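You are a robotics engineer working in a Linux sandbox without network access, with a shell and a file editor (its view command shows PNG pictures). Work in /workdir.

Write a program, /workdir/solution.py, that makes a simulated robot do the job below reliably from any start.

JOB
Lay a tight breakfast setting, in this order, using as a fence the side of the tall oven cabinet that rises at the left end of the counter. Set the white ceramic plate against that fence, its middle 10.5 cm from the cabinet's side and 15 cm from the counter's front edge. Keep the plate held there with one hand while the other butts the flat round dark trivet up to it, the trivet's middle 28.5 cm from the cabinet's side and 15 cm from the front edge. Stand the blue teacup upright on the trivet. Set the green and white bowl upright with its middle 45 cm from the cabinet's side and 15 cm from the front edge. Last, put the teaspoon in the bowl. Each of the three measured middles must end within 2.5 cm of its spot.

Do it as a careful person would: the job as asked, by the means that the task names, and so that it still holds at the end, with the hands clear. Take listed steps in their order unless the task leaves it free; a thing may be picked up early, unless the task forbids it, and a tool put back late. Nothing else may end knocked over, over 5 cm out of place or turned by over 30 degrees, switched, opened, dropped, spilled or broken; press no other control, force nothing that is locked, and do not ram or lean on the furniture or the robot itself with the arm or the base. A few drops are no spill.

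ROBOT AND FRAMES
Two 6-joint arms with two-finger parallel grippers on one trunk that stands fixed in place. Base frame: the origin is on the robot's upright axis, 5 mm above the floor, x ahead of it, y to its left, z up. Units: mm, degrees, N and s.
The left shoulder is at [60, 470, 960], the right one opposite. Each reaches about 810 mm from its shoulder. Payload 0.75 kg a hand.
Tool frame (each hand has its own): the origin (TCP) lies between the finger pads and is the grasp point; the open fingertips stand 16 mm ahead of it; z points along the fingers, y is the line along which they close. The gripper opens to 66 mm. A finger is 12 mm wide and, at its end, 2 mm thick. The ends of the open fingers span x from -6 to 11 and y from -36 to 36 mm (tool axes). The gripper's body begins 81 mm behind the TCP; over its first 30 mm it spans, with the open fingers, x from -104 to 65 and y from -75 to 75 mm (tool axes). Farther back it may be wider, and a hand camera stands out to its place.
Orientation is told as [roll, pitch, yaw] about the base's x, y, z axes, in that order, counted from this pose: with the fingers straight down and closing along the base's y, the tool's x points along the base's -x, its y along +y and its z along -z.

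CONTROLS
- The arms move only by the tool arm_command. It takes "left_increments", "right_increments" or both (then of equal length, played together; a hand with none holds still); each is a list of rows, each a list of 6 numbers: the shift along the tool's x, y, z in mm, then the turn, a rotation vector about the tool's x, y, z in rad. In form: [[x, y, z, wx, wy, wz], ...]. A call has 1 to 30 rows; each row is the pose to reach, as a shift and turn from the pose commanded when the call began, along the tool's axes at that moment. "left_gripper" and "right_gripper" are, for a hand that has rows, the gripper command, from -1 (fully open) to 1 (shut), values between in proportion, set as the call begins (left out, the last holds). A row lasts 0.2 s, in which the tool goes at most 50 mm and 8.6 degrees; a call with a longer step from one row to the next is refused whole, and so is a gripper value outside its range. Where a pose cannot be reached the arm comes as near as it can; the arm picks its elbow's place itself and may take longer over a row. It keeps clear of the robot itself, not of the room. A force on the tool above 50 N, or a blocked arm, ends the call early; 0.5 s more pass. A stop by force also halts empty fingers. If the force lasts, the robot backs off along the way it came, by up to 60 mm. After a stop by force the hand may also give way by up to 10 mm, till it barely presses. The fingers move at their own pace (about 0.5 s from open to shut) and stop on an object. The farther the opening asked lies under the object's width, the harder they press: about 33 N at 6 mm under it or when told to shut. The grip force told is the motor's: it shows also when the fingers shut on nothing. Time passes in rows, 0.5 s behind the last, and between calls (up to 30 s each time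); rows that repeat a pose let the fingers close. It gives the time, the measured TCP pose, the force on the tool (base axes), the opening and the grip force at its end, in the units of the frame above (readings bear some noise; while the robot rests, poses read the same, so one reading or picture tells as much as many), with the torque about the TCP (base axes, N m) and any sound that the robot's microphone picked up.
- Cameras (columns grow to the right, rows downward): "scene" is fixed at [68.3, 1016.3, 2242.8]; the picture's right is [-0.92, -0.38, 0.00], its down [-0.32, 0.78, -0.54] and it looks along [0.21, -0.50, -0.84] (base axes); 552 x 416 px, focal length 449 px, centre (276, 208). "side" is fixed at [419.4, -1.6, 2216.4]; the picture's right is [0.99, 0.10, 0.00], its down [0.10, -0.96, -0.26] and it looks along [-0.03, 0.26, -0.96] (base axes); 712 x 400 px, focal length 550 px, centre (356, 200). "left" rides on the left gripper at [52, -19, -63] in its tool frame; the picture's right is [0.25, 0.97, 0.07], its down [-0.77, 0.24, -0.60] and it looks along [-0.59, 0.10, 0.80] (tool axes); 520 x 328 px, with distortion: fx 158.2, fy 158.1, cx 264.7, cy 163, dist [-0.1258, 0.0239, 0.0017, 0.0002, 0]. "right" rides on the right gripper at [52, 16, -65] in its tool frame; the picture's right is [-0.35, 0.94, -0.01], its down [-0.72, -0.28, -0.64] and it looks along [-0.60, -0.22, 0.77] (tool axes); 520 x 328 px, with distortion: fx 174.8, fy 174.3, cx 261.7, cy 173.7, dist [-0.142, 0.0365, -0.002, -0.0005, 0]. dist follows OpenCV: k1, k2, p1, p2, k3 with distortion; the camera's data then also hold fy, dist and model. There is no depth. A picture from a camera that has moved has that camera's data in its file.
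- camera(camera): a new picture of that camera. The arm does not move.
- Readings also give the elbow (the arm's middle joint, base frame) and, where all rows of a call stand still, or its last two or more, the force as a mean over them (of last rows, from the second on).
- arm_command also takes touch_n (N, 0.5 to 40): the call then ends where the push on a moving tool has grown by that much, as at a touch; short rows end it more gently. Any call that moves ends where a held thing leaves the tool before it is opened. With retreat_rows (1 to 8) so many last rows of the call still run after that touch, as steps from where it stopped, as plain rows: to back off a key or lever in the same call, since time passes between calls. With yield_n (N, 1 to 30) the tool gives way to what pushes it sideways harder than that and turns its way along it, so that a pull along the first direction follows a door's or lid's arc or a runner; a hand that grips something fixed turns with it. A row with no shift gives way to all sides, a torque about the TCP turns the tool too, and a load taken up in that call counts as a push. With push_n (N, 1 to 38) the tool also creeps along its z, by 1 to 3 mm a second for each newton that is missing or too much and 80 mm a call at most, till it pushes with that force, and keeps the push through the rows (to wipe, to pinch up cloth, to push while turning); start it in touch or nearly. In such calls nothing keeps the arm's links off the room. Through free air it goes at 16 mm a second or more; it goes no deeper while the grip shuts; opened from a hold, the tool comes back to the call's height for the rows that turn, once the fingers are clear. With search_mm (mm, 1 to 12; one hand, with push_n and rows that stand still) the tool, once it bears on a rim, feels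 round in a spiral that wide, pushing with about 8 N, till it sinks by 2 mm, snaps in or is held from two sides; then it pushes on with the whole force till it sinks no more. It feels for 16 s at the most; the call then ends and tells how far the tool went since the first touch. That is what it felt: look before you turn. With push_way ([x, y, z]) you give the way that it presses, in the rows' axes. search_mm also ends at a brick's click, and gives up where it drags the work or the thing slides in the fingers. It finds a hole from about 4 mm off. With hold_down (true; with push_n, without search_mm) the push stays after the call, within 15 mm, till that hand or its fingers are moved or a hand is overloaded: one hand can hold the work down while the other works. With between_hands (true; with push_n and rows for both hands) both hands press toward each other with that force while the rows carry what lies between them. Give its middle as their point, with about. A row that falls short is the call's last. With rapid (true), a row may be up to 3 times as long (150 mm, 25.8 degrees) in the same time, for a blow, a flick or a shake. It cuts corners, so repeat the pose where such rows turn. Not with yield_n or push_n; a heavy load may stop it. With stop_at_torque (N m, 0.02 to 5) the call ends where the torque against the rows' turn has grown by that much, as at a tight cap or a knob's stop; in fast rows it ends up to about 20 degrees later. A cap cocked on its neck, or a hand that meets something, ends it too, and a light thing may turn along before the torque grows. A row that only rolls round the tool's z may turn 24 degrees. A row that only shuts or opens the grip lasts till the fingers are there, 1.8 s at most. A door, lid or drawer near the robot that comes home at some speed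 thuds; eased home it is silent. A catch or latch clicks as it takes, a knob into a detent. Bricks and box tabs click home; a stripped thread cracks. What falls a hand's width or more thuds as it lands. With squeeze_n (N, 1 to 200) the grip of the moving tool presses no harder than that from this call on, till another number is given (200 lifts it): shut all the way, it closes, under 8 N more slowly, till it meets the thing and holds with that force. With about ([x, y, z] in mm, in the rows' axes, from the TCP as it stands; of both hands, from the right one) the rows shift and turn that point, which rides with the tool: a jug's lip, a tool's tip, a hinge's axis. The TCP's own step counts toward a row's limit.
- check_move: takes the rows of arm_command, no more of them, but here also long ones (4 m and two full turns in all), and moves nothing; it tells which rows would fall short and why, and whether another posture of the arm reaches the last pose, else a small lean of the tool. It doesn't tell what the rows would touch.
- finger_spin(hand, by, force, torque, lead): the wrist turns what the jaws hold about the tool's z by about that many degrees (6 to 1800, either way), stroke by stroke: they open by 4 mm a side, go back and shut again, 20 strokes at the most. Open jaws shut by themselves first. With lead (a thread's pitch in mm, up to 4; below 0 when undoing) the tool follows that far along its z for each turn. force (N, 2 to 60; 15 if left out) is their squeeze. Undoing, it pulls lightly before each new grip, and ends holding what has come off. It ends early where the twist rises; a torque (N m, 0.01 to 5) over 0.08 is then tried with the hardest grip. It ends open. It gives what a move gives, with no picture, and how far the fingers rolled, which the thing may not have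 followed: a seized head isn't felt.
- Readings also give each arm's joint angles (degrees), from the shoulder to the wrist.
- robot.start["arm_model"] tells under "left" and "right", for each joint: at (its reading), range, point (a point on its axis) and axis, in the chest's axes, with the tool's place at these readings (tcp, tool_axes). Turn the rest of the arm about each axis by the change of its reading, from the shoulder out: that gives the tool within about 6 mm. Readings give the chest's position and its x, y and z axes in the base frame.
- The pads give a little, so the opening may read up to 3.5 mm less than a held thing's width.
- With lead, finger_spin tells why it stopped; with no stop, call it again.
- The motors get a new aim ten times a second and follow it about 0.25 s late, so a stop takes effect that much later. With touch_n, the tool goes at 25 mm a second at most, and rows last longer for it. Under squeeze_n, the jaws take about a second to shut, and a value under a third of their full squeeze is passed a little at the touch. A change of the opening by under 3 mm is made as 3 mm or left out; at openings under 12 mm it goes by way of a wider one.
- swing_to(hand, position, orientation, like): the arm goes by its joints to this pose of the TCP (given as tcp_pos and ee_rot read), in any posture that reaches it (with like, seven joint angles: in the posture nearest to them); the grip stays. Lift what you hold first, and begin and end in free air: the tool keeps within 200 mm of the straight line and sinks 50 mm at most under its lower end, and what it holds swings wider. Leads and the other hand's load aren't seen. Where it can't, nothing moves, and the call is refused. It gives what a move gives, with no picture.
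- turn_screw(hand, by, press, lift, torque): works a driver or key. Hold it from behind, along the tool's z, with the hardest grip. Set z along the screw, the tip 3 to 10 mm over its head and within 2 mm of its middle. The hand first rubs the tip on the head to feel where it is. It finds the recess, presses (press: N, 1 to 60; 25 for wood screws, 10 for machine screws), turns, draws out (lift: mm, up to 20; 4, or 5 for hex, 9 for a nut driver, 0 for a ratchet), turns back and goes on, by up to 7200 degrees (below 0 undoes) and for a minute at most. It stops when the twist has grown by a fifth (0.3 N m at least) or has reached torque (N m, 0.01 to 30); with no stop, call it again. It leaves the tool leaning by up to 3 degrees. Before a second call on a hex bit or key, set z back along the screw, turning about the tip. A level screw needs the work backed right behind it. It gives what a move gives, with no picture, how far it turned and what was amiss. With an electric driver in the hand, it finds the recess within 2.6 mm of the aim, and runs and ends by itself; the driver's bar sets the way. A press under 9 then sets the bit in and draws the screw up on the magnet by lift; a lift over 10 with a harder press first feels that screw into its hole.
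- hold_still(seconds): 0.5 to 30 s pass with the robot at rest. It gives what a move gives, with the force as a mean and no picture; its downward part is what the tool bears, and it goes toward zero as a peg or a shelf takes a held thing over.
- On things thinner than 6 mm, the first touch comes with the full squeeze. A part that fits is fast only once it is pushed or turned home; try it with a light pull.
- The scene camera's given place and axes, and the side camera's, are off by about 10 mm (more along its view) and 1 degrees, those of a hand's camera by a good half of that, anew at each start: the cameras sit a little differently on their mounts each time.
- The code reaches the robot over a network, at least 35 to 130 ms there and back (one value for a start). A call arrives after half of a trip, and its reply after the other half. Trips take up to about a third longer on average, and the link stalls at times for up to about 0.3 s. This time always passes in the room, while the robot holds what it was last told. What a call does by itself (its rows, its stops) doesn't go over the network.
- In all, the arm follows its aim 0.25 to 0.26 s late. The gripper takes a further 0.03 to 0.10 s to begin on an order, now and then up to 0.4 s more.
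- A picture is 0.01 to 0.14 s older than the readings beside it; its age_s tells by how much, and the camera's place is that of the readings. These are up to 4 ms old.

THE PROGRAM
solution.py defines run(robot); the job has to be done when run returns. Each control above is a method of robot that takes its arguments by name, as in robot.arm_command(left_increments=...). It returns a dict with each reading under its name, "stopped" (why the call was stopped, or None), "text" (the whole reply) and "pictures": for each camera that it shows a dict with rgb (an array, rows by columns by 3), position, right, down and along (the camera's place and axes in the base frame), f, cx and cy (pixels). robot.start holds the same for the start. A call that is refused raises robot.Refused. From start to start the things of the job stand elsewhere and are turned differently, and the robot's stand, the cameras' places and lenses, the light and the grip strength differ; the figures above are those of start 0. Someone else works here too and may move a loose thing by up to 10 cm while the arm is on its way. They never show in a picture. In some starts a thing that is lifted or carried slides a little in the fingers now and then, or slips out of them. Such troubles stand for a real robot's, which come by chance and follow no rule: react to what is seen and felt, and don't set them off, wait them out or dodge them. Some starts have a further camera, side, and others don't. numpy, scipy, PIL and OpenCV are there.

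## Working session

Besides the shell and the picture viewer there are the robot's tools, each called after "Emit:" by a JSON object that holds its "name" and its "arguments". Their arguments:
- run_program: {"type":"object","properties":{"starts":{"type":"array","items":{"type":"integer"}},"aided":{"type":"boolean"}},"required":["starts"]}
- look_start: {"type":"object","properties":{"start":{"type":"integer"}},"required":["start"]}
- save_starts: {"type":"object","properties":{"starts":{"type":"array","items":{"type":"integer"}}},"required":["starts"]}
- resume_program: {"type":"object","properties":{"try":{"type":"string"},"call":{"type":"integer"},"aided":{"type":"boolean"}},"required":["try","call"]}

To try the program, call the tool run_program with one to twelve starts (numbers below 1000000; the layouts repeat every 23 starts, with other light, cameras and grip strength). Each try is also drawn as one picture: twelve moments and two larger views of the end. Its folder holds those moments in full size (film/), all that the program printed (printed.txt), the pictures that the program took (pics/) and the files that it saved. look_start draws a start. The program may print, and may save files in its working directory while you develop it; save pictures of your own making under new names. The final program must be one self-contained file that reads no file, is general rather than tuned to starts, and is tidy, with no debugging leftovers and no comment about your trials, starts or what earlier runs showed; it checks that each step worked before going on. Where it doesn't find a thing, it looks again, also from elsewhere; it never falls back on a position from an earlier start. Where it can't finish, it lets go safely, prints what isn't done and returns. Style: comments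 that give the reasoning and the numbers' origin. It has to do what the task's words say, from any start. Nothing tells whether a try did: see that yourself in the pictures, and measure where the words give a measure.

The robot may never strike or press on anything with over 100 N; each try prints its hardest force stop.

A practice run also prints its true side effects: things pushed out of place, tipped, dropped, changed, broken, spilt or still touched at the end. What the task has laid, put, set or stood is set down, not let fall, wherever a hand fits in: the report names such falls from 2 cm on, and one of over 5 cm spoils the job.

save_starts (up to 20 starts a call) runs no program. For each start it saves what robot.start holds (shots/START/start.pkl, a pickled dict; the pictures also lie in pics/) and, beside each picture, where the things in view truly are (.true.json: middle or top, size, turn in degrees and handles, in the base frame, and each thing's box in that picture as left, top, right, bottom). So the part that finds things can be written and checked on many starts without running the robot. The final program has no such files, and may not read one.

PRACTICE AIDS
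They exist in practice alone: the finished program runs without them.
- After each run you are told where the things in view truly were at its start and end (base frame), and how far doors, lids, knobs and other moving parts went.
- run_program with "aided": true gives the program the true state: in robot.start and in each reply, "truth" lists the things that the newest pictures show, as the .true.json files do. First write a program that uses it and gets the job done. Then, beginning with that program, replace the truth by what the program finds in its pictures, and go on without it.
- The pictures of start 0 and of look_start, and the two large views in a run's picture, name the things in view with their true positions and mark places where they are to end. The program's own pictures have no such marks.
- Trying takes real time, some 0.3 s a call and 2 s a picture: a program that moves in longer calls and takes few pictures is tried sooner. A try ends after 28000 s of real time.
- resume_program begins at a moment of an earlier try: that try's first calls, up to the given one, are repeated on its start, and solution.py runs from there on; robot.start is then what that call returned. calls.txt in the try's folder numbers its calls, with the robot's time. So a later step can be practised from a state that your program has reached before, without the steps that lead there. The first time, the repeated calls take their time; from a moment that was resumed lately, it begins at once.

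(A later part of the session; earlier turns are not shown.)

```bash
cd /workdir/dev && cat p4_plan.py p5_scene.py
```

```text
# The hand as balls (tool x, y, z and radius): palm, finger rail, the bulky housing, camera, wrist.
HAND_BALLS = np.array([[0, 0, -115, 38], [0, 52, -102, 26], [0, -52, -102, 26], [-55, 0, -108, 30],
                       [-92, 0, -105, 30], [42, 0, -80, 23], [0, 0, -160, 38], [0, 0, -200, 45]], float)
TALLEST = 230.0  # the tallest of the other things on the counter, a canister
TRAVEL = 165.0  # the TCP's height on the way: over boxes and jars, the wrist under the wall cabinets


def finger_balls(opening):
    return np.array([[3, side * (opening / 2 + out), z, radius] for side in (1, -1)
                     for out, z, radius in ((1, 10, 4), (6, -12, 10), (12, -42, 17))], float)


class Planner:
    """Chooses among ways to do a thing by reach, joint limits and room round the hand."""

    def __init__(self, counter, things, room, name):
        self.counter, self.things, self.room, self.name = counter, things, room, name
        self.balls = np.vstack([finger_balls(OPENINGS.get(name, WIDE_OPEN)), HAND_BALLS])

    def has_room(self, place):
        """Whether the thing could stand there, all on the counter and clear of the others."""
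        radius = self.things[self.name].radius
        gaps = [apart(place, thing.place) - thing.radius for name, thing in self.things.items() if name != self.name]
        return min(*gaps, AHEAD.sample(self.room, [place])[0], self.counter.measure(place)[1] + 20) > radius + 20

    def free_places(self):
        return filter(self.has_room, (self.counter.at(u, v) for u in range(420, 760, 40) for v in (100, 150)))

    def cost(self, arm, tool, moved=False):
        """How awkward a pose is; infinite if it can't be reached or would hit something."""
        read = nudged(tool, -arm.error)
        joints = arm.joints(read)
        if joints[2] > 155 or not arm.reaches(shifted(tool, 12 * UP), bend=12):
            return np.inf
        forearm = arm.forearm(joints)
        twist, pitch, roll = Rotation.from_matrix(forearm[:3, :3].T @ read[:3, :3]).as_euler("ZYZ", degrees=True)
        if abs(twist) > 120 or pitch > 120 or abs(roll) > 160:
            return np.inf
        strain = np.maximum([30 - joints[2], 20 - pitch, abs(roll) / 4 - 25], 0).sum() + abs(roll) / 30

        points = np.vstack([apply(tool, self.balls[:, :3]), apply(forearm, np.arange(0, FOREARM, 50)[:, None] * UP)])
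        radii = np.r_[self.balls[:, 3], np.full(len(points) - len(self.balls), 40.0)]
        u, v, h = self.counter.measure(points).T
        gaps = [2 * (np.hypot(np.minimum(v, 0), np.maximum(h, 0)) - radii)[6:],  # heights are well known
                np.hypot(np.maximum(u, 0), np.minimum(v + 25, 0)) - radii]  # dials stand out from the oven
        for name, thing in self.things.items():
            beside = np.linalg.norm((points - thing.place)[:, :2], axis=1) - thing.radius
            gap = np.hypot(np.maximum(beside, 0), np.maximum(points[:, 2] - thing.place[2] - thing.height, 0)) - radii
            if not (moved and name == self.name):
                gaps.append(gap[6:])
            if name not in (self.name, "spoon") and (name, self.name) != ("bowl", "spoon"):
                gaps.append(3 * gap[:6])  # the fingers are placed more exactly than the rest
        gap = np.concatenate(gaps).min()
        if gap < 0:
            return np.inf
        doubtful = (np.maximum(AHEAD.sample(self.room, points), h - TALLEST) - radii).min()
        return strain + 2 * max(20 - gap, 0) + 0.7 * max(20 - doubtful, 0)

    def choose(self, arms, starts, ends):
        """The best (arm, start, end), or None.

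        starts lists (dislike, pose) for taking hold, and ends(pose) does the same for letting go.
        """
        rated = [(dislike + self.cost(arm, start), arm, start) for dislike, start in starts for arm in arms]
        # A hand that is already turned for one way shall not change to another for a trifle.
        rated = [(cost + min(np.linalg.norm(difference(start, arm.tool)[3:]), 60) / 6, arm, start)
                 for cost, arm, start in rated if cost < np.inf]
        least, best = np.inf, None
        for cost, arm, start in sorted(rated, key=lambda option: option[0]):
            if cost >= least:
                break
            for dislike, end in ends(start):
                if cost + dislike < least:
                    total = cost + dislike + self.cost(arm, end, moved=True)
                    if total < least:
                        least, best = total, (arm, start, end)
        DEBUG['cost'] = least
        return best


# Scores under which a find is more likely some other thing's edge.
SURE = {"plate": 0.45, "trivet": 0.42, "cup": 0.3, "bowl": 0.45, "spoon": 0.33}


class Scene:
    """What the robot knows of the counter and the things on it, and its ways of looking."""

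    def __init__(self, robot, arms):
        self.robot, self.arms = robot, arms
        self.fixed = [name for name in ("side", "scene") if name in robot.start["pictures"]]
        self.map = SpeckleMap(900.0)  # a worktop's usual height, until the pictures tell better
        self.located = []
        self.open_views = {arm.name: [] for arm in arms}
        self.counter, self.things = None, {}
        self.vacated = np.zeros(AHEAD.shape, bool)

    def fixed_views(self):
        return [View(name, self.robot.camera(camera=name)["pictures"][name]) for name in self.fixed]

    def hand_view(self, arm):
        arm.take(self.robot.hold_still(seconds=0.5))  # the picture lags the readings
        view = View(arm.name, self.robot.camera(camera=arm.name)["pictures"][arm.name], arm.read)
        if arm.mount_error is None and arm.opening > WIDE_OPEN - 1:
            self.open_views[arm.name].append(view)
            arm.mount_error = mount_error(self.open_views[arm.name])
        if arm.mount_error is not None:
            view.mount = shifted(view.mount, arm.mount_error)
        view.correct(arm.error)
        return view

    def park(self, arm):
        """Hold the hand before the chest, clear of the counter and looking across it."""
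        self.travel(arm, pose([175, 250 * arm.side, 1150], attitude(-55 * arm.side, 0)))

    def travel(self, arm, goal):
        """Go up, across and down, unless the goal is close by."""
        change = difference(goal, arm.tool)
        if np.linalg.norm(change[:2]) > 45 or np.linalg.norm(change[3:]) > 25:
            for tool in (arm.tool, goal):
                rise = self.map.z + TRAVEL - tool[2, 3]
                if rise > 10:
                    arm.move(arm.eased(shifted(tool, rise * UP)))
        if np.linalg.norm(change) > 12:
            arm.move(goal)

    def get_ready(self, arm):
        """From a start that may be low or beside the cabinet: back first, then up and across."""
        x, y, z = arm.read[:3, 3]
        out = y * arm.side
        if out > 330:
            if z < 1000:
                arm.move(pose([min(x, 185), y, 1000], arm.read[:3, :3]))
            x = 150 if out > 560 else 190
            arm.move(pose([x, y, max(z, 1000)], arm.read[:3, :3]))
            inward = attitude(-80 * arm.side, 0)  # turns the bulky housing away from the cabinet
            arm.move(pose([x, y, 1130], inward))
            if out > 500:
                arm.move(pose([175, arm.shoulder[1], 1130], inward))
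        self.park(arm)
        arm.grip(WIDE_OPEN)

    def rough_trivet(self):
        """A first idea of where the work is: the place of the trivet on which the views agree most."""
        spots = [spot_trivet(view, self.map.z) for view in self.fixed_views()]
        for ahead, inward, toward in ((0, 0, 55), (40, 70, 15), (40, 70, -25)):
            for arm in self.arms:
                arm.move(pose([175 + ahead, (250 - inward) * arm.side, 1150], attitude(-toward * arm.side, ahead / 3)))
                spots.append(spot_trivet(self.hand_view(arm), self.map.z))
                self.park(arm)
            groups = [[(score, other) for score, other in spots if score > 0.7 and np.linalg.norm(other - place) < 90]
                      for _, place in spots]
            best = max(groups, key=lambda group: sum(score - 0.65 for score, _ in group))
            if len(best) > 1 or best and best[0][0] > 0.93:
                return np.mean([place for _, place in best], axis=0)
        raise Trouble("the trivet is nowhere to be seen")

    def survey_from(self, arm, place, yaw):
        """Add a picture from over this place to the map; False if the arm can't get there."""
        toward = azimuth(place - arm.shoulder)

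        def over(tilt):
            return pose(np.r_[place[:2], self.map.z + 180], attitude(toward, tilt, yaw - toward))

        tilts = [tilt for tilt in range(0, 35, 5) if arm.reaches(over(tilt), bend=30)]
        if not tilts:
            return False
        for more in (18, 32, 9, 42, 25, 0):  # over something dark the fingertips don't show: vary what is behind them
            if arm.mount_error is None:
                arm.move(over(tilts[0] + more))
                self.hand_view(arm)
        if arm.mount_error is None:
            raise Trouble(f"the {arm.name} hand's fingertips can't be made out in its pictures")
        arm.move(over(tilts[0]))
        view = self.hand_view(arm)
        if not self.located:
            self.map.add(view)
        self.include(view)
        return True

    def include(self, view):
        if self.map.locate(view):
            self.located.append(view)
            self.map.adjust(self.located)

    def survey(self):
        """Map the counter, find its front edge and the fence, and see where everything is."""
        left, right = self.arms
        for arm in self.arms:
            self.get_ready(arm)
        trivet, fixed = self.rough_trivet(), self.fixed_views()
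        for arm in (right, left):  # each view overlaps those before it
            if self.survey_from(arm, trivet + [-40, -130, 0], 0):
                self.survey_from(arm, trivet + [-70, -250, 0], 0)
                break
        self.park(right)
        for leftward in (20, 120):
            self.survey_from(left, trivet + [-60, leftward, 0], 0)
        for leftward, yaw in ((215, 45), (260, 20), (290, 60)):  # turned to the cabinet, but well short of it
            self.survey_from(left, trivet + [-45, leftward, 0], yaw)
            for view in fixed:
                if view not in self.located:
                    self.include(view)
            self.counter = find_counter(self.located, self.map.z, trivet)
            if self.counter and sum(view.name == left.name for view in self.located) > 1:
                break
        if self.counter is None:
            raise Trouble("the counter's front edge and the cabinet's side can't be made out")
        for view in self.located:
            self.map.confirm(view)
            for arm in self.arms:
                if arm.name == view.name:
                    arm.error = view.error
        for name in ("trivet", "plate", "bowl", "cup", "spoon"):
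            self.find(name, self.located)

    def look(self, arm):
        """New pictures from this hand and the fixed cameras; they also tell where the hand truly is."""
        view = self.hand_view(arm)
        view.doubt /= 2  # the error of the arm's last view is a good guess
        if self.map.locate(view):
            arm.error = view.error
            self.map.confirm(view)
            self.map.add(view)
        views = [view]
        for view in self.fixed_views():
            for earlier in self.located:
                if earlier.name == view.name:
                    view.correct(earlier.error)
                    view.white = earlier.white
                    views.append(view)
        return views

    def on_counter(self, point):
        return np.r_[point[:2], self.map.z]

    def room(self):
        """For each cell of AHEAD, how far it is from where some other thing may stand.

        That is wherever a jar would fit and no bare counter was seen.
        """
        unknown = ~(self.map.bare | self.vacated) & (self.counter.measure(AHEAD.points(0.0))[..., 1] > 20)
        unknown = cv2.morphologyEx(unknown.astype(np.uint8), cv2.MORPH_OPEN, disc(30 / AHEAD.cell))
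        return AHEAD.cell * (ndimage.distance_transform_edt(1 - unknown) - ndimage.distance_transform_edt(unknown))

    def planner(self, name=None):
        return Planner(self.counter, self.things, self.room(), name)

    def find(self, name, views, near=None):
        """Seek a thing round a place and at its height, or all over the counter, and remember it."""
        if near is None:
            corners = np.array([self.counter.at(u, v) for u in (-20, 950) for v in (-40, 500)])
            grid, z = Grid(corners.min(0), corners.max(0), 2.0), self.map.z
            u, v, _ = np.moveaxis(self.counter.measure(grid.points(z)), 2, 0)
            allowed = 1.0 * ((u > 40) & (v > 10) & (v < 450))
        else:
            grid, z = Grid.around(near, 250, 2.0), near[2]
            away = grid.distances(near)
            allowed = (away < 130) * np.clip(2 - away / 40, 1, 1.5)  # less proof will do just where it should be
        for other, thing in self.things.items():
            if other != name and {other, name} <= {"plate", "trivet", "bowl"}:
                allowed *= grid.distances(thing.place) > 60
        # To the distant cameras alone, even the robot's elbow can pass for the trivet.
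        allowed *= np.any([view.on_hand & view.project(grid.points(z))[1] for view in views], axis=0)
        bowl = self.things.get("bowl")
        if name != "spoon":
            thing = find_round(name, views, z, grid, allowed)
        elif bowl and near is not None and apart(near, bowl.place) < 100 and any(spoon_in_bowl(v, bowl) for v in views):
            thing = Thing(bowl.place, 0.0, 0.0, 1.0)
        else:  # where a jar stands, its label can look like a spoon
            thing = find_spoon(views, self.map.z, grid, allowed * (AHEAD.sample(self.room(), grid.points(z)) > -15))
        DEBUG['found'] = thing
        if thing.score < SURE[name]:
            return None
        if name == "cup":
            thing.handle = find_handle(views, thing)
        self.things[name] = thing
        self.vacated |= AHEAD.distances(thing.place) < thing.radius * (name != "spoon")
        return thing

    def recheck(self, name, views):
        """Like find, for a thing at rest: a few mm of difference are the measuring's, not a move."""
        before = self.things[name]
        thing = views and self.find(name, views, before.place)
        if thing and apart(thing.place, before.place) < 10:
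            thing = self.things[name] = before
        return thing

    def bring(self, arm, goal, arms):
        """Bring one of these arms to the goal, once the other is out of its way."""
        for other in arms:
            if other is not arm:
                self.park(other)
        self.travel(arm, goal)

    def look_at(self, place, arms):
        """Look at a place from above with whichever of these hands gets there best."""
        toward = [azimuth(place - arm.shoulder) for arm in arms]
        axes = [(tilt / 5 + abs(roll) / 10, attitude(a, tilt, roll))
                for a in toward for tilt in range(0, 55, 10) for roll in (0, 35, -35)]
        options = [(dislike, pose(place + a[:, 2] * TRAVEL / a[2, 2], a)) for dislike, a in axes]
        choice = self.planner().choose(arms, options, lambda tool: [(0, tool)])
        if choice is None:
            return []
        self.bring(*choice[:2], arms)
        return self.look(choice[0])

    def seek(self, name, near, arms, views=None):
        """Find a thing that should be near a place; if it isn't there, look all along the counter."""
        self.things.pop(name, None)
        places = [self.counter.at(u, v) for u in (250, 450, 650, 800) for v in (130, 300)]
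        if near is not None:
            thing = views and self.find(name, views, near)
            if thing:
                return thing
            places = [near] + sorted(places, key=lambda place: apart(place, near))
        for place in places:
            views = self.look_at(self.on_counter(place), arms)
            thing = views and (place is near and self.find(name, views, near) or self.find(name, views))
            if thing:
                return thing
        raise Setback(f"the {name} is nowhere to be seen")
```

```bash
cd /workdir/dev && cat p1_view.py
```

```text
def crest(three):
    """Where the parabola through three neighbouring values is highest, from the middle one."""
    return np.clip((three[0] - three[2]) / (2 * (three[0] - 2 * three[1] + three[2]) - 1e-9), -1, 1)


class Grid:
    """A level raster in the base frame: rows run along x, columns along y."""

    def __init__(self, low, high, cell):
        self.low, self.cell = np.array(low[:2], float), cell
        self.x, self.y = np.meshgrid(np.arange(low[0], high[0] + cell / 2, cell),
                                     np.arange(low[1], high[1] + cell / 2, cell), indexing="ij")
        self.shape = self.x.shape

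    @classmethod
    def around(cls, middle, half, cell):
        return cls(np.asarray(middle) - half, np.asarray(middle) + half, cell)

    def points(self, z):
        return np.dstack([self.x, self.y, np.full(self.shape, z)])

    def distances(self, point):
        return np.hypot(self.x - point[0], self.y - point[1])

    def place(self, index):
        return self.low + self.cell * np.asarray(index, float)

    def peak(self, image):
        """An image's highest value, and its place to a fraction of a cell."""
        i, j = np.add(np.unravel_index(image[1:-1, 1:-1].argmax(), np.subtract(self.shape, 2)), 1)
        return float(image[i, j]), self.place((i + crest(image[i - 1:i + 2, j]), j + crest(image[i, j - 1:j + 2])))

    def sample(self, image, points):
        index = (np.asarray(points)[..., :2] - self.low) / self.cell
        return ndimage.map_coordinates(image, np.moveaxis(index, -1, 0), order=1, mode="nearest")


# All that lies ahead of the robot and within either arm's reach.
AHEAD = Grid((120, -900), (1000, 1100), 2.0)


# The corners of the open fingertips that a hand's camera sees farthest out (tool axes).
TIP_CORNERS = np.array([[6.0, -34.0, 16.0], [6.0, 34.0, 16.0]])


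class View:
    """One picture with its lens and pose.

    given is the pose that was told for what carries the camera (the tool, or a fixed camera
    itself), mount the camera's pose on it, and error the step from given to the truth.
    """

    def __init__(self, name, picture, tool=None):
        self.name, self.on_hand = name, tool is not None
        self.rgb = np.asarray(picture["rgb"], np.float32)
        self.focal = np.array([picture["f"], picture.get("fy", picture["f"])])
        self.centre = np.array([picture["cx"], picture["cy"]]) - 0.5  # pixel middles at integers
        self.dist = np.array(picture.get("dist", np.zeros(5)), float)
        axes = np.column_stack([picture["right"], picture["down"], picture["along"]])
        self.pose = pose(picture["position"], Rotation.from_matrix(axes).as_matrix())
        self.given = tool if self.on_hand else self.pose
        self.mount = np.linalg.inv(self.given) @ self.pose
        self.error = np.zeros(6)
        self.white = np.log(np.percentile(self.rgb, 75, axis=(0, 1)) + 12)  # until the counter is known
        # The usual size of that error (mm and degrees), from the robot's description.
        self.doubt = np.repeat([4.0, 2.5] if self.on_hand else [10.0, 0.7], 3)

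    def pose_with(self, error):
        return nudged(self.given, error) @ self.mount

    def correct(self, error):
        self.error, self.pose = error, self.pose_with(error)

    def project(self, points):
        """Pixels of base-frame points, and which of them fall in the picture."""
        local = (points - self.pose[:3, 3]) @ self.pose[:3, :3]
        depth = np.maximum(local[..., 2], 1.0)
        x, y = local[..., 0] / depth, local[..., 1] / depth
        k1, k2, p1, p2, k3 = self.dist
        r2 = x * x + y * y
        gain = 1 + r2 * (k1 + r2 * (k2 + r2 * k3))
        pixels = np.stack([x * gain + 2 * p1 * x * y + p2 * (r2 + 2 * x * x),
                           y * gain + 2 * p2 * x * y + p1 * (r2 + 2 * y * y)], -1)
        pixels = pixels * self.focal + self.centre
        # Far off the axis the lens polynomial folds back into the picture.
        seen = (r2 < 6) & (1 + r2 * (3 * k1 + 5 * k2 * r2) > 0.2) & (local[..., 2] > 1)
        rows, columns = self.rgb.shape[:2]
        seen &= (pixels[..., 0] >= 0) & (pixels[..., 0] <= columns - 1)
        seen &= (pixels[..., 1] >= 0) & (pixels[..., 1] <= rows - 1)
        return pixels, seen

    def colours(self, points):
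        """Log colours at a 2-D array of points; logs make contrast independent of the light."""
        pixels, seen = self.project(points)
        pixels = np.clip(pixels, -1, 4000).astype(np.float32)
        rgb = cv2.remap(self.rgb, pixels, None, cv2.INTER_CUBIC, borderMode=cv2.BORDER_REPLICATE)
        return np.log(np.maximum(rgb, 0) + 12), seen  # the offset quiets the grain in black

    def rays(self, points):
        """Unit directions to base-frame points, in the camera's own axes."""
        local = (points - self.pose[:3, 3]) @ self.pose[:3, :3]
        return local / np.linalg.norm(local, axis=-1, keepdims=True)

    def grain(self, points):
        """Roughly how many mm of a level surface one pixel covers at these points."""
        offset = points - self.pose[:3, 3]
        depth = np.maximum(offset @ self.pose[:3, 2], 1.0)
        slant = np.linalg.norm(offset, axis=-1) / np.maximum(-offset[..., 2], 1.0)
        return depth * slant / self.focal[0]


def sight_fingertips(view, light):
    """The camera's shift (tool axes) that puts the ends of the two black shapes on the fingertips."""
    z, y = np.meshgrid(np.arange(-25, 65, 0.25), np.arange(-70, 70, 0.25), indexing="ij")
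    plane = np.dstack([np.full(z.shape, TIP_CORNERS[0, 0]), y, z])
    pixels = view.project(apply(view.given, plane))[0].astype(np.float32)
    light = cv2.remap(light, pixels, None, cv2.INTER_LINEAR, borderValue=1)
    near_black = cv2.dilate((light < 0.36).astype(np.uint8), disc(8)) > 0  # shadows are only grey
    labels, _ = ndimage.label(near_black & (light < 0.55))
    fingers = sorted(set(labels[0]) - {0}, key=lambda label: -np.sum(labels[0] == label))[:2]
    if len(fingers) < 2 or np.isin(labels[-1], fingers).any():
        return None
    tips = [plane[(labels == f) & (z > z[labels == f].max() - 1)].mean(0) for f in fingers]
    camera = view.mount[:3, 3]
    rays = np.array([unit(tip - camera) for tip in sorted(tips, key=lambda tip: tip[1])])
    fit = least_squares(lambda error: np.cross(TIP_CORNERS - camera - error, rays).ravel(), np.zeros(3))
    return fit.x if np.abs(fit.fun).max() < 0.8 and np.linalg.norm(fit.x) < 35 else None


def mount_error(views):
    """How far (tool axes) a hand's camera sits from its given place; None if it can't be told yet.

    The views show the open fingers, which are black in all of them. Something dark behind a finger
    makes it look longer, so the answer has to stand also without each pixel's lightest view.
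    """
    lights = np.sort([view.rgb.max(2) / np.percentile(view.rgb.max(2), 80) for view in views], axis=0)
    errors = [sight_fingertips(views[-1], light) for light in lights[-2:]]
    errors = [error for error in errors if error is not None]
    return errors[1] if len(errors) == 2 and np.linalg.norm(errors[0] - errors[1]) < 2 else None


def on_level(camera, rays, z):
    """Where rays (in the axes of a camera pose) meet the height z."""
    ways = rays @ camera[:3, :3].T
    return camera[:3, 3] + ways * ((z - camera[2, 3]) / np.minimum(ways[..., 2:], -1e-3))


def speckles(view, z):
    """The counter's dark specks as this view shows them on AHEAD, and a weight for each cell.

    The smaller curvature of the brightness answers to spots, but not to edges or shadows.
    """
    points = AHEAD.points(z)
    colours, seen = view.colours(points)
    grey = blur(colours.mean(2), 2.0)
    a, b, c = (cv2.Sobel(grey, -1, *order) / 4 for order in ((2, 0), (1, 1), (0, 2)))
    spots = (a + c) / 2 - np.hypot((a - c) / 2, b)
    grain = view.grain(points)
    seen &= grain < 7  # the specks are 3 to 10 mm across
    if seen.any():
        seen &= grey > np.percentile(grey[seen], 90) - 0.8  # not the black robot or the trivet
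    seen = cv2.erode(seen.astype(np.float32), disc(4))
    spots = np.clip(spots, -0.0012, 0.0075)  # so that no single strong spot decides a match
    spots -= blur(spots * seen, 8) / np.maximum(blur(seen, 8), 1e-3)
    return 100 * spots * seen, (seen / np.maximum(grain, 1.5) ** 2).astype(np.float32)


def match_patches(new, known, search, half=17):
    """Cells of two speckle images that show the same patch of counter: two arrays of indices."""
    (image, weight), (reference, known_weight) = new, known
    size = 2 * half + 1
    filled = cv2.blur(((weight > 0) & (known_weight > 0)).astype(np.float32), (size, size))
    rim = half + search
    filled[:rim] = filled[-rim:] = filled[:, :rim] = filled[:, -rim:] = 0
    stride = int(np.clip(np.sqrt((filled > 0.6).sum() / 300), 6, half))
    here, there = [], []
    for i, j in np.argwhere(filled[::stride, ::stride] > 0.6) * stride:
        patch = image[i - half:i + half + 1, j - half:j + half + 1]
        window = reference[i - rim:i + rim + 1, j - rim:j + rim + 1]
        score = cv2.matchTemplate(window, patch, cv2.TM_CCOEFF_NORMED)
        a, b = np.unravel_index(score.argmax(), score.shape)
        if 0.42 < score[a, b] and 0 < a < 2 * search and 0 < b < 2 * search:
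            here.append((i, j))
            there.append((i + a - search + crest(score[a - 1:a + 2, b]),
                          j + b - search + crest(score[a, b - 1:b + 2])))
    return np.reshape(here, (-1, 2)).astype(float), np.reshape(there, (-1, 2))


class SpeckleMap:
    """The counter's speckle pattern, gathered from this start's pictures.

    Matching a picture to it gives the camera's true pose over the counter, and so the hand's.
    """

    def __init__(self, z):
        self.z = z
        self.bare, self.witnesses = np.zeros(AHEAD.shape, bool), []
        self.clear()

    def clear(self):
        self.total, self.weight = np.zeros((2, *AHEAD.shape), np.float32)

    def add(self, view):
        image, weight = speckles(view, self.z)
        self.total += image * weight
        self.weight += weight

    def confirm(self, view):
        """Mark as bare where this view and one from elsewhere show the same specks."""
        image, _ = speckles(view, self.z)
        strength, eye = np.sqrt(blur(image * image, 6) + 0.003), view.pose[:3, 3]
        for other, other_strength, other_eye in self.witnesses:
            if np.linalg.norm(eye - other_eye) > 60:
                self.bare |= blur(image * other, 6) > 0.5 * strength * other_strength
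        self.witnesses.append((image, strength, eye))

    def lift(self, index):
        return np.c_[AHEAD.place(index), np.full(len(index), self.z)]

    def align(self, view, guess, search):
        """One round of matching and pose fitting; gives the number of patches that agree."""
        known = self.total / np.maximum(self.weight, 1e-6), self.weight
        here, there = match_patches(speckles(view, self.z), known, search)
        if len(here) < 10:
            return 0
        _, agree = cv2.findHomography(here, there, cv2.RANSAC, 2.0 if search > 8 else 1.0)
        agree = agree.ravel() > 0
        if agree.sum() < 10:
            return 0
        rays, targets = view.rays(self.lift(here[agree])), self.lift(there[agree])
        weight = 1 / np.maximum(view.grain(targets), 1.0)[:, None]

        def misfit(error):
            miss = on_level(view.pose_with(error), rays, self.z) - targets
            return np.r_[(miss[:, :2] * weight).ravel(), (error - guess) / view.doubt]

        fit = least_squares(misfit, view.error, loss="soft_l1")
        view.correct(fit.x)
        view.white = np.median(view.colours(targets[None])[0][0], axis=0)
        return int((np.hypot(*fit.fun[:-6].reshape(-1, 2).T) < 1.5).sum())

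    def locate(self, view):
        """Correct the view's pose; False if the pattern isn't recognised in it."""
        guess, best = view.error, (0, view.error)
        for yaw in (0, 5, -5):  # patches only match while they are turned by a few degrees
            view.correct(guess + [0, 0, 0, 0, 0, yaw])
            count = self.align(view, guess, 28) and self.align(view, guess, 8) and self.align(view, guess, 3)
            if count > best[0] and (count >= 50 or np.all(np.abs(view.error - guess) < 5 * view.doubt)):
                best = count, view.error
            if best[0] >= 50:
                break
        view.count = best[0]
        view.correct(best[1] if best[0] >= 25 else guess)
        return best[0] >= 25

    def adjust(self, views):
        """Fit all poses and the counter's height together, so that their errors average out."""
        images = [speckles(view, self.z) for view in views]
        pairs = []
        for a, b in itertools.combinations(range(len(views)), 2):
            here, there = (self.lift(index) for index in match_patches(images[a], images[b], 3))
            if len(here) >= 10:
                grain = np.hypot(views[a].grain(here), views[b].grain(there))[:, None]
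                pairs.append((a, b, views[a].rays(here), views[b].rays(there), grain))
        if not pairs:
            return
        doubts = np.array([view.doubt for view in views])
        # One arm's error is much the same in all its views, so their spacing gives a good scale.
        alike = 0.85 * np.array([[a.name == b.name for a in views] for b in views]) + 0.15 * np.eye(len(views))
        unlikeliness = np.linalg.inv(np.linalg.cholesky(alike))
        mean_height = np.mean([view.pose[2, 3] for view in views]) - self.z

        def misfit(x):
            errors, z = x[:-1].reshape(-1, 6), x[-1]
            poses = [view.pose_with(error) for view, error in zip(views, errors)]
            # Dividing by the scale keeps the fit from shrinking the scene to shrink its misses.
            scale = (np.mean([p[2, 3] for p in poses]) - z) / mean_height
            miss = np.concatenate([(on_level(poses[a], ra, z) - on_level(poses[b], rb, z))[:, :2] / grain
                                   for a, b, ra, rb, grain in pairs]).ravel() * 2 / scale
            return np.r_[miss / (1 + miss * miss) ** 0.35, (unlikeliness @ (errors / doubts)).ravel()]

        start = np.r_[np.ravel([view.error for view in views]), self.z]
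        x = least_squares(misfit, start, x_scale="jac", max_nfev=40).x
        self.z = x[-1]
        self.clear()
        for view, error in zip(views, x[:-1].reshape(-1, 6)):
            view.correct(error)
            self.add(view)


def spot_trivet(view, z):
    """The trivet in one uncorrected view, as (score, place): a dark disc with light all round."""
    grid = Grid((150, -800), (850, 900), 4.0)
    colours, seen = view.colours(grid.points(z + 10))
    grey = np.where(seen, blur(colours.mean(2), 0.8), np.nan)
    pad = 32
    padded = np.pad(grey, pad, constant_values=np.nan)

    def at(radius, degrees):
        i, j = np.round(heading(degrees)[:2] * radius / grid.cell).astype(int) + pad
        return padded[i:i + grid.shape[0], j:j + grid.shape[1]]

    best = (0.0, np.zeros(3))
    for radius in (66, 75, 84):  # the height is only guessed, so the size is too
        votes = [np.clip((at(radius + 13, a) - np.fmax(at(radius - 13, a), at(radius / 3, a))) / 0.6, -0.5, 1)
                 for a in range(0, 360, 15)]
        score = blur(np.nan_to_num(votes).mean(0), 1.0)
        index = np.unravel_index(score.argmax(), grid.shape)
        if score[index] > best[0]:
            best = float(score[index]), np.r_[grid.place(index), z]
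    return best
```

```bash
cd /workdir/dev && cat p2_find.py log_tail.py common.py ed.py mk.sh sum.sh
```

```text
@dataclass
class Thing:
    """Something seen: the middle of its foot, its size, and where its handle points."""
    place: np.ndarray
    radius: float
    height: float
    score: float
    handle: np.ndarray = None

    def lies_like(self, other):
        turned = self.height < 30 and self.handle is not None and self.handle @ other.handle < 0.97
        return apart(self.place, other.place) < 14 and not turned


@dataclass
class Counter:
    """The corner of the front edge and the fence, and the ways to the right and to the back."""
    corner: np.ndarray
    right: np.ndarray
    back: np.ndarray

    def at(self, from_fence, from_edge, height=0.0):
        return self.corner + from_fence * self.right + from_edge * self.back + height * UP

    def measure(self, points):
        return (points - self.corner) @ np.column_stack([self.right, self.back, UP])


def correlate(image, kernel):
    return cv2.filter2D(np.ascontiguousarray(image, np.float32), -1, kernel.astype(np.float32))


def offsets(reach, cell):
    """A kernel's cells as complex numbers x + iy, in mm from its middle."""
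    line = cell * np.arange(-int(reach / cell), int(reach / cell) + 1)
    return line[:, None] + 1j * line


def mean_over(image, mask):
    return correlate(image, mask / mask.sum())


def slope_of(image):
    return (cv2.Sobel(image, -1, 0, 1) + 1j * cv2.Sobel(image, -1, 1, 0)) / 8


def edges(view, grid, z):
    """A view laid on the height z: its edges, its log colours and where it shows anything.

    An edge is its slope squared as a complex number, so dark-to-light and light-to-dark count
    alike. Its strength levels off at about 1 % a cell, as white rims on the counter are faint.
    """
    colours, seen = view.colours(grid.points(z))
    colours = blur(colours, 0.9)
    square = (slope_of(colours) ** 2).mean(2)
    seen = cv2.erode(seen.astype(np.float32), disc(3))
    return square / (np.abs(square) + 0.012 ** 2) * seen, colours - view.white, seen


def darkness(colours):
    """0 for the counter and the crockery, 1 for the trivet and the robot."""
    return np.clip((-0.55 - colours.max(-1)) / 0.35, 0, 1)


def blueness(colours):
    """0 for all that is grey, teal or black, 1 for the cup's glaze."""
    tint = np.minimum(colours[..., 2] - colours[..., 1], 0.7 * (colours[..., 2] - colours[..., 0]))
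    return np.clip((tint - 0.2) / 0.15, 0, 1) * (colours[..., 2] > -1.1)


def find_line(slopes, shown, near, normal, span, length, yaws):
    """The first long, straight rise in brightness along normal: a point on it and its own normal.

    Lines farther out are drawers, floor tiles or panels.
    """
    distances, along = np.arange(*span, 1.0), np.arange(*length, 3.0)
    normals = [turn(UP, yaw) @ normal for yaw in np.arange(-yaws, yaws + 0.1, 0.25)]
    scores = []
    for n in normals:
        points = near + distances[:, None, None] * n + along[:, None] * np.cross(n, UP)
        rise = (AHEAD.sample(slopes, points) * complex(n[0], -n[1])).real
        scores.append(rise.mean(1) / (AHEAD.sample(shown, points).mean(1) + 0.5))
    scores = scores - ndimage.grey_opening(scores, (1, 15)).clip(0) / 2  # shadows set in more gently
    row = np.max(scores, axis=1).argmax()
    profile = scores[row]
    peaks = (profile == ndimage.maximum_filter1d(profile, 13)) & (profile > max(0.15, 0.6 * profile.max()))
    DEBUG.setdefault('line', []).append((profile[peaks.argmax()], profile[:max(1,peaks.argmax()-12)].max(), profile.max()))
    return (near + distances[peaks.argmax()] * normals[row], normals[row]) if peaks.any() else None


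def find_counter(views, z, trivet):
    """The front edge is where its light chamfer begins; the fence where the top turns dark."""
    slopes, shown = np.zeros(AHEAD.shape, complex), np.zeros(AHEAD.shape)
    for view in views:
        colours, seen = view.colours(AHEAD.points(z))
        seen = cv2.erode(seen * (1 - darkness(blur(colours, 2) - view.white)), disc(2))
        slope = slope_of(blur(colours.mean(2), 0.9))
        slopes += seen * slope / np.hypot(np.abs(slope), 0.04)
        shown += seen
    # The light band's outer end shows best, but with the front face it lies up to 15 mm too far out.
    outer = find_line(-slopes, shown, np.r_[trivet[:2], z], heading(180), (0, 260), (-250, 450), 14)
    if outer is None:
        return None
    edge = find_line(slopes, shown, *outer, (-26, 4), (-250, 450), 2) or (outer[0] - 7 * outer[1], outer[1])
    back = -edge[1]
    fence = find_line(-slopes, shown, edge[0], np.cross(UP, back), (200, 750), (0, 330), 1)
    return fence and Counter(fence[0] - 2 * back, np.cross(back, UP), back)


# Rim radius and height. Bowls come in several sizes, about 0.91 times as high as their radius.
RIMS = {"plate": [(r, 20.0) for r in (95.0, 97.0, 99.0, 101.0, 103.0)],
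        "trivet": [(r, 9.0) for r in (72.0, 75.0, 78.0)],
        "cup": [(r, 62.0 * r / 42) for r in (40.0, 42.0, 44.0)],
        "bowl": [(r, 0.91 * r) for r in np.arange(65.0, 84, 2)]}


def looks_like(name, colours, seen, radius, cell):
    """From 0 to 1: whether the colours in and round a rim of this radius suit the thing."""
    away = np.abs(offsets(radius + 32, cell))
    inside, around = away < radius - 8, (away > radius + 2) & (away < radius + 32)
    if name == "trivet":
        dark = mean_over(darkness(colours) * seen, inside) / (mean_over(seen, inside) + 0.02)
        return np.clip((dark - 0.2) / 0.4, 0, 1)  # the cup may cover a third of it
    plain = 1 - mean_over(np.clip(np.ptp(colours, axis=2) / 0.2 - 1.5, 0, 1) * seen, inside)
    if name == "cup":
        return plain * np.clip(0.4 + mean_over(blueness(colours) * seen, around) / 0.03, 0, 1)
    return plain


def find_round(name, views, z, grid, allowed):
    """The best fitting rim of this kind of thing, standing on the height z, in all views at once."""
    best = None
    for radius, height in RIMS[name]:
        spokes = offsets(radius + 6, grid.cell)
        ring = np.exp(-0.5 * ((np.abs(spokes) - radius) / 1.6) ** 2)
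        kernel = ring / ring.sum() * np.exp(2j * np.angle(spokes))
        fit, shown = 0.0, 0.35  # a glimpse of a third of a rim shall count as half a find
        for view in views:
            field, colours, seen = edges(view, grid, z + height)
            if name != "trivet":
                seen = seen * (1 - cv2.erode(darkness(colours), disc(2)))
            rim = correlate(field.real * seen, kernel.real) + correlate(field.imag * seen, kernel.imag)
            fit = fit + rim * looks_like(name, colours, seen, radius, grid.cell)
            shown = shown + mean_over(seen, ring)
        score, place = grid.peak(allowed * fit / shown)
        DEBUG[name] = fit / shown if best is None else np.maximum(DEBUG[name], fit / shown)
        if best is None or score > best.score:
            best = Thing(np.r_[place, z], radius, height, score)
    return best


def find_handle(views, cup):
    """Where the cup's handle points: the side on which there is blue beside the cup's outline."""
    ways = np.array([heading(a) for a in range(0, 360, 5)])
    loop = np.array([(50, 52), (58, 52), (65, 46), (66, 38), (62, 28), (54, 21)])  # radius, height
    points = cup.place + ways[:, None] * loop[:, :1] + loop[:, 1:] * UP
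    votes = np.zeros(len(ways))
    for view in views:
        colours, seen = view.colours(points)
        colours -= view.white
        blue, eye = blueness(colours), view.pose[:3, 3]
        for share in np.linspace(0, 1, 7):  # sight lines that meet the cup itself tell nothing
            middle = cup.place + share * cup.height * UP
            crossing = eye + (points - eye) * ((middle[2] - eye[2]) / (points[..., 2:] - eye[2]))
            seen &= np.linalg.norm(crossing - middle, axis=-1) > cup.radius * (0.85 + 0.25 * share)
        votes += (seen * (blue - 0.4 * (1 - blue) * (1 - darkness(colours)))).sum(1)
    return ways[ndimage.gaussian_filter1d(votes, 1.5, mode="wrap").argmax()]


def spoon_in_bowl(view, bowl):
    """Whether the bowl's smooth floor shows the dark reflections of the spoon's head."""
    grid, eye = Grid.around(bowl.place, 90, 2.0), view.pose[:3, 3]
    points = grid.points(bowl.place[2] + 15)
    colours, seen = view.colours(points)
    at_rim = eye + (points - eye) * (bowl.place[2] + bowl.height - eye[2]) / (points[..., 2:] - eye[2])
    seen &= np.linalg.norm((at_rim - bowl.place)[..., :2], axis=2) < bowl.radius - 10
    seen &= cv2.dilate(cv2.erode(darkness(colours - view.white), disc(7)), disc(14)) < 0.5  # not the robot
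    seen &= grid.distances(bowl.place) < 48
    dark = cv2.morphologyEx(blur(colours.mean(2), 0.6), cv2.MORPH_BLACKHAT, disc(9)) > 0.3
    return (seen & dark).sum() * grid.cell ** 2 > 600  # the head covers about 1000 square mm


def find_spoon(views, z, grid, allowed):
    """The spoon: an oval head and a thin handle that both stand out from what lies beside them."""
    total, shown = 0.0, 0.2
    for view in views:
        colours, seen = view.colours(grid.points(z + 6))
        seen = seen * (1 - cv2.dilate(cv2.erode(darkness(colours - view.white), disc(7)), disc(10)))
        grey = np.clip(blur(colours.mean(2), 0.6) * 80 - 195, 0, 255).astype(np.uint8)
        ground = np.maximum(cv2.medianBlur(grey, 31), (view.white.mean() - 0.35) * 80 - 195)
        below = (ground.astype(np.float32) - grey) / 80
        total = total + seen * np.clip(np.maximum(below, -below - 0.05) / 0.25, 0, 1)
        shown = shown + seen
    contrast = total / shown

    def rate(length, yaw):
        cells = offsets(length / 2 + 20, grid.cell) * np.exp(-1j * np.radians(yaw)) * 140 / length
        along, across = cells.real, cells.imag  # for a 140 mm spoon, whose head is 44 by 29 mm
        oval = np.hypot((along + 48) / 22, across / 14.5)
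        halo = (oval > 1.25) & (oval < 1.75)
        head = mean_over(contrast, oval < 1) - np.maximum.reduce(
            [mean_over(contrast, halo & side) for side in (across > 8, across < -8, along < -68)])
        stem = (along > -20) & (along < 68)
        flanks = [mean_over(contrast, stem & (np.abs(across - side) < 4)) for side in (-12, 12)]
        handle = mean_over(contrast, stem & (np.abs(across) < 3.5)) - np.maximum(*flanks)
        M = np.sqrt(np.maximum(head, 0) * np.maximum(handle, 0))
        DEBUG['spoon'] = np.maximum(DEBUG['spoon'], M)
        score, place = grid.peak(allowed * np.sqrt(np.maximum(head, 0) * np.maximum(handle, 0)))
        return Thing(np.r_[place, z], length / 2, 14.0, score, heading(yaw))

    DEBUG['spoon'] = 0
    rough = max((rate(140, yaw) for yaw in range(0, 360, 6)), key=lambda spoon: spoon.score)
    return max((rate(length, azimuth(rough.handle) + yaw) for length in (130, 140, 150) for yaw in (-2, 0, 2)),
               key=lambda spoon: spoon.score)




import pickle, time, traceback
np.set_printoptions(precision=1,suppress=True,linewidth=220)
LOG=open('log.txt','w');REC=[];TRUTH={};NAMES={'plate':'side plate','trivet':'round trivet','cup':'teacup','bowl':'cereal bowl','spoon':'teaspoon'}
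def log(*a,**k): print(*a,**k,file=LOG,flush=True)
def tframe():
    c=TRUTH['back counter']; k=c['size'][0]/600; U=heading(c['yaw']);V=np.cross(UP,U)
    return Counter(np.array(c['top'])-340*k*U-250*k*V,U,V)
def tr(n):
    t=TRUTH.get(NAMES[n])
    if not t: return ''
    C=tframe();c=np.array(t['centre'],float)
    if n=='cup': c=c-13*unit(flat(np.array(t['handles'][0])-c))
    return f"TRUE {C.measure(c)[:2].round()} z{np.array(t['foot_top_z'])-C.corner[2]} tilt {t['tilt']} yaw {t['yaw']}"
class Spy:
    def __init__(s,r):
        s.r=r;s.start=r.start;s.Refused=r.Refused;s.n=0;s.upd(r.start)
        if globals().get('NOSIDE') and int(r.start['left_tcp_pos'][2]*10)%2:log('PRINT noside'); s.start['pictures'].pop('side',None)
    def upd(s,r):
        t=r.get('truth')
        if t:
            for x in (t['things'] if isinstance(t,dict) else t): TRUTH[x['name']]=x
        if 'left_tcp_pos' in r: s.last=r
        return r
    def __getattr__(s,n):
        def f(**k): s.n+=1;return s.upd(getattr(s.r,n)(**k))
        return f
def wrap(cls,name,after):
    f=getattr(cls,name)
    def g(self,*a,**k):
        try: r=f(self,*a,**k)
        except Exception as e: log('  !!',name,repr(e)[:300]);raise
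        after(self,r,*a,**k);return r
    setattr(cls,name,g)
SC=[];JOB=[]
wrap(Job,'__init__',lambda s,r,*a:JOB.append(s))
def uvh(T): return (SC[0].counter.measure(T[:3,3]) if SC and SC[0].counter else T[:3,3]).round()
wrap(Scene,'__init__',lambda s,r,*a:SC.append(s))
wrap(Arm,'stroke',lambda s,r,goal,*a,**k:log(f'   #{s.robot.n} mv',s.name[0],uvh(goal),'miss',difference(s.tool,goal),'J',np.round(s.robot.last[s.name+'_joint angles']).astype(int),'o',s.opening))
wrap(Arm,'grip',lambda s,r,*a,**k:log(f'   #{s.robot.n} grip',s.name[0],a,k,s.opening,uvh(s.tool)))
wrap(SpeckleMap,'locate',lambda s,r,v:log('  locate',v.name,v.count,v.error))
def _found(s,r,name,views,near=None,reach=125,lifted=0.):
    t=DEBUG['found'];log('  find',name,'OK' if r else 'NO',f'{t.score:.2f} r{t.radius}',s.counter.measure(t.place).round(),'' if t.handle is None else round(azimuth(t.handle)),tr(name),*['HELD '+tr(n) for n in JOB[0].engaged.values() if n in('cup','spoon')])
    REC.append(dict(name=name,views=[v.__dict__ for v in views],near=near,reach=reach,lifted=lifted,z=s.map.z,counter=s.counter.__dict__,truth=dict(TRUTH),found=t.__dict__))
wrap(Scene,'find',_found)
wrap(Planner,'choose',lambda s,r,*a,**k:log('  plan',f"{DEBUG['cost']:.0f}",*((r[0].name,*[(uvh(p),r[0].split(p)[3:].round()) for p in r[1:]]) if r else ())))
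_print=print
def print(*a,**k):
    _print(*a,**k)
    if 'file' not in k: log('PRINT',*a)
_run=run
def run(robot):
    t0=time.process_time()
    try: _run(Spy(robot))
    except Exception: log(traceback.format_exc());raise
    finally:
        log('cpu',time.process_time()-t0,*[n+' '+tr(n) for n in NAMES],sep='\n')
        for r in REC:
            for v in r['views']: v['rgb']=v['rgb'].astype(np.uint8)
        pickle.dump(REC,open('rec.pkl','wb'))
        if SC: cv2.imwrite('bare.png',(SC[0].map.bare*200+SC[0].vacated*55).astype(np.uint8)[::-1,::-1])
import pickle, json, glob, numpy as np, cv2
def load(s): return pickle.load(open(f'/workdir/shots/{s}/start.pkl','rb'))
def truth(s):
    t={}
    for f in glob.glob(f'/workdir/shots/{s}/pics/*.true.json'):
        for th in json.load(open(f))['things']: t[th['name']]=th
    return t
def sheet(ims, cols, name, scale=1):
    h=max(i.shape[0] for i in ims); w=max(i.shape[1] for i in ims)
    rows=(len(ims)+cols-1)//cols
    S=np.zeros((rows*h,cols*w,3),np.uint8)
    for k,i in enumerate(ims):
        if i.ndim==2: i=np.dstack([i]*3)
        S[k//cols*h:k//cols*h+i.shape[0],k%cols*w:k%cols*w+i.shape[1]]=i
    if scale!=1: S=cv2.resize(S,None,fx=scale,fy=scale,interpolation=cv2.INTER_AREA if scale<1 else cv2.INTER_CUBIC)
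    cv2.imwrite(name,S[:,:,::-1])
def frame(t):
    c=t['back counter']; k=c['size'][0]/600; a=np.radians(c['yaw'])
    U=np.array([np.cos(a),np.sin(a)]);V=np.array([-U[1],U[0]])
    O=np.array(c['top'][:2])-340*k*U-250*k*V
    return O,U,V,c['top'][2],k
def lib(*files):
    g={}
    for f in files or sorted(glob.glob('/workdir/dev/p[0-9]_*.py')): exec(compile(open(f).read(),f,'exec'),g)
    return g
def surveys():
    for f in sorted(glob.glob('/workdir/runs/00[67]_*/log.pkl')):
        s=int(f.split('start')[1].split('/')[0]);yield s,pickle.load(open(f,'rb'))
np.set_printoptions(precision=1,suppress=True,linewidth=200)
def mkviews(G,L):
    R=G['Rotation']
    def mk(c,p,r): return G['View'](c,p,G['pose'](r[c+'_tcp_pos'],R.from_euler('xyz',r[c+'_ee_rot'],degrees=True).as_matrix()@G['FINGERS_DOWN']) if c in('left','right') else None)
    vs=[mk(c,p,r) for tag,c,p,r in L]
    for h in('left','right'):
        e=G['mount_error']([v for v in vs if v.name==h])
        for v in vs:
            if v.name==h and e is not None: v.mount=G['shifted'](v.mount,e);v.correct(v.error)
    return [v for v,l in list(zip(vs,L))[4:] if l[0]=='look' or not v.on_hand]
def regviews(G):
    reg={s:(z,p) for s,z,p in pickle.load(open('/workdir/dev/reg.pkl','rb'))}
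    for s,L in surveys():
        z,P=reg[s];views=mkviews(G,L)
        for v,(p,w) in zip(views,P): v.correct(p);v.white=w
        yield s,z,views
def show(v,P):
    c,seen=v.colours(P);return (np.clip(np.exp(c)-12,0,255)*seen[...,None]).astype(np.uint8)
def recs(G,d):
    R=pickle.load(open(f'/workdir/runs/{d}/rec.pkl','rb'))
    for r in R:
        vs=[]
        for x in r['views']:
            v=G['View'].__new__(G['View']);v.__dict__.update(x);v.rgb=v.rgb.astype(np.float32);vs.append(v)
        r['views']=vs;r['counter']=G['Counter'](**r['counter'])
    return R
def sub(f,a,b):
    s=open(f).read(); assert s.count(a)==1,(f,a,s.count(a)); open(f,'w').write(s.replace(a,b))
def between(f,a,b,new):
    s=open(f).read(); i=s.index(a); j=s.index(b,i) if b else len(s); open(f,'w').write(s[:i]+new+s[j:])
cd /workdir/dev; cat p[0-9]_*.py log_tail.py > ../solution.py; [ -n "$1" ] && echo "NOSIDE=1" >> ../solution.py; python3 -m py_compile ../solution.py
cd /workdir/runs; for d in $1_*; do echo "== $d"; grep -h "PRINT\|Error" $d/log.txt | cut -c7-110 | uniq -c; tail -6 $d/log.txt | sed 's/TRUE//; s/ yaw.*//' | tr -s ' ' | tr '\n' '|'; echo; done; date
```

```bash
cd /workdir/dev && cat exp_tail.py t38.py t34.py t21.py; ls /workdir/runs | tail -30
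```

```text
import pickle
def run(robot):
    job=Job(robot);S=job.scene;D=[]
    t={x['name']:x for x in (robot.start['truth']['things'] if isinstance(robot.start['truth'],dict) else robot.start['truth'])}
    c=t['back counter']; k=c['size'][0]/600; U=heading(c['yaw']);V=np.cross(UP,U)
    C=Counter(np.array(c['top'])-340*k*U-250*k*V,U,V);S.map.z=C.corner[2]
    for a in job.arms: S.get_ready(a)
    rng=np.random.default_rng(0);last={}
    take=Arm.take
    def tk(s,r): last.update(r);take(s,r)
    Arm.take=tk
    for a in (job.right,job.left):
        def rec(kind,goal,pace):
            b=a.joints(a.read);ab=a.joints(a.aim);a.stops=0;t0=last['time']
            try: e=a.stroke(goal,pace)
            except Setback: print('stop',last['stopped'][:90],a.joints(a.read).round());return
            j=a.joints(a.read);f=last[a.name+'_force'];dt=last['time']-t0;read=a.read
            a.take(robot.hold_still(seconds=1))
            D.append(dict(arm=a.name,kind=kind,pace=pace,before=b,aim0=ab,aim=a.joints(a.aim),goal=a.joints(goal),after=j,later=a.joints(a.read),exp=e,force=f,dt=dt,A=a.aim,G=goal,R=read,J=last[a.name+'_joint angles']))
        n=0
        for _ in range(600):
            p=C.at(rng.uniform(250,560),rng.uniform(20,200),rng.uniform(115,165))
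            g=pose(p,attitude(azimuth(p-a.shoulder),rng.uniform(0,50)))
            if not a.reaches(g,28): continue
            if not n: S.travel(a,g)
            n+=1;rec('big',g,rng.choice([12,32]))
            for size in (25,8,4):
                h=shifted(g,size*unit(rng.normal(size=3)))
                if a.reaches(h,20): rec(size,h,rng.choice([5,9]));g=h
            if n==20: break
        S.park(a)
    pickle.dump(D,open('D.pkl','wb'))
from common import *
def ev(K,slope,wid,he=0.36):
  out=[]
  for s in(15,3,4):
    D=pickle.load(open(f'../runs/017_start{s}/D.pkl','rb'))
    for arm in('right','left'):
      sag=np.array([0,-.7,0.]);n=0
      for x in D:
        if x['arm']!=arm: continue
        J=x['after'];mv=J-x['before'];lag=x['aim']-J
        if (np.abs(mv[1:])<0.15).any(): continue
        L=0.5*np.sin(np.radians(J[1]))+0.35*np.sin(np.radians(J[1]+J[2]))
        e=lag-(sag+[0,slope*(L-.55),0]+np.sign(mv)*[.15,1.07+wid*(L-.55),he])
        if abs(e[1])>1.8: continue
        n+=1
        if n>3: out.append((e[1]+.55*e[2])*12)
        sag+=np.array(K)@e
  return np.percentile(np.abs(out),[50,90,99])
for K in([[.5,0,0],[0,.7,.2],[0,0,.3]],np.eye(3)*.5,np.eye(3)*.3,np.eye(3)*.7):
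    print(ev(K,-2.7,1),ev(K,-2.2,1),ev(K,-2.7,0),ev(K,0,0),ev(K,-2.7,1,.45),ev(K,-2.7,1,.3))
from common import *
import sys
G=lib();globals().update(G)
ims=[]
for a in sys.argv[1:]:
    d,ks=a.split(':');R=[r for r in recs(G,d) if r['name']=='spoon']
    for k in map(int,ks.split(',')):
        r=R[k];c=np.array(r['truth']['teaspoon']['centre']);g=Grid.around(c,125,1.0)
        vs=sorted(r['views'],key=lambda v:v.grain(c))[:3]
        for v in vs: ims.append(show(v,g.points(r['z']+6))[::-1,::-1].copy())
        ims+= [ims[-1]*0]*(3-len(vs))
sheet(ims,6,'o.png')
from common import *
import time,sys,types
G=lib();globals().update(G)
def fake(s,err=0):
    t=truth(s);t={**truth(s+23 if s<17 else s),**t};O,U,V,z,k=frame(t)
    job=Job(types.SimpleNamespace(start=load(s)));S=job.scene;S.counter=Counter(np.r_[O,z],np.r_[U,0],np.r_[V,0]);S.map.z=z
    rng=np.random.default_rng(s)
    for a in S.arms:a.mount_error=0;a.error=err*rng.normal(size=6)*[3,3,3,2.5,2.5,2.5]
    P=lambda n:np.r_[t[n]['centre'][:2],z];h=unit(flat(np.array(t['teacup']['handles'][0])-P('teacup')))
    S.things.update(plate=Thing(P('side plate'),99,20,1),trivet=Thing(P('round trivet'),75,9,1),cup=Thing(P('teacup')-13*h,42,62,1,h),bowl=Thing(P('cereal bowl'),t['cereal bowl']['size'][0]/2-1,t['cereal bowl']['size'][2],1),spoon=Thing(P('teaspoon'),t['teaspoon']['size'][0]/2,14,1,-heading(t['teaspoon']['yaw'])))
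    uv=S.counter.measure(AHEAD.points(z));S.map.bare=(uv[...,1]<440)&(uv[...,0]<1000)
    for n in('honey jar','canister','tissue box','lid'):
        if n in t:S.map.bare&=np.hypot(AHEAD.x-P(n)[0],AHEAD.y-P(n)[1])>t[n]['size'][0]/2+5
    return job
def desc(c):
    if not c: return 'NONE'
    a,s,e=c;f=lambda T:f"{np.degrees(np.arccos(-T[2,2])):.0f}/{a.split(T)[6]-a.joints(T)[0]:.0f}"
    return f"{a.name[0]} c{DEBUG['cost']:.0f} {f(s)}>{f(e)}"
if __name__=='__main__':
  for s in range(23):
    t0=time.time();j=fake(s,int(sys.argv[1]));T=j.things;out=[desc(j.plan_plate(T['plate']))]
    T['plate'].place=j.scene.counter.at(97,150);j.engaged[j.left]='plate';c=j.plan_trivet(T['trivet']);j.engaged.clear()
    out.append(desc(c or j.plan_trivet(T['trivet'])));T['trivet'].place=j.scene.counter.at(274,150)
    for n in('cup','bowl','spoon'):
        o=''
        for k in range(3):
            c=j.plan_spoon(T[n]) if n=='spoon' else j.plan_vessel(n,T[n]);o+=desc(c)+' '
            if not c: break
            T[n].place=apply(c[2]@np.linalg.inv(c[1]),T[n].place)
            if apart(T[n].place,j.target(n))<NEAR_ENOUGH[n]: break
            o+=str(j.scene.counter.measure(T[n].place)[:2].round())
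        out.append(o);T[n].place=j.target(n)
    print(s,*out,f'{time.time()-t0:.0f}s',sep=' | ')
009_start7
010_start1
010_start7
011_start0
012_start0
012_start1
012_start7
013_start10
013_start7
014_start1
014_start12
014_start16
014_start2
015_start12
015_start15
015_start18
015_start3
015_start4
015_start5
015_start7
015_start8
016_start11
016_start12
016_start15
016_start18
016_start3
016_start4
017_start15
017_start3
017_start4
```

```bash
cd /workdir/runs && cat 017_*/printed.txt | head -20; grep -h -i "stop\|left the" 01[456]_*/calls.txt | cut -c1-260 | head -40; head -5 016_start3/calls.txt | cut -c1-300
```

```text
1 1.8 s arm_command
2 6.5 s arm_command
3 9.3 s arm_command
4 12.4 s arm_command
5 13.2 s arm_command
```

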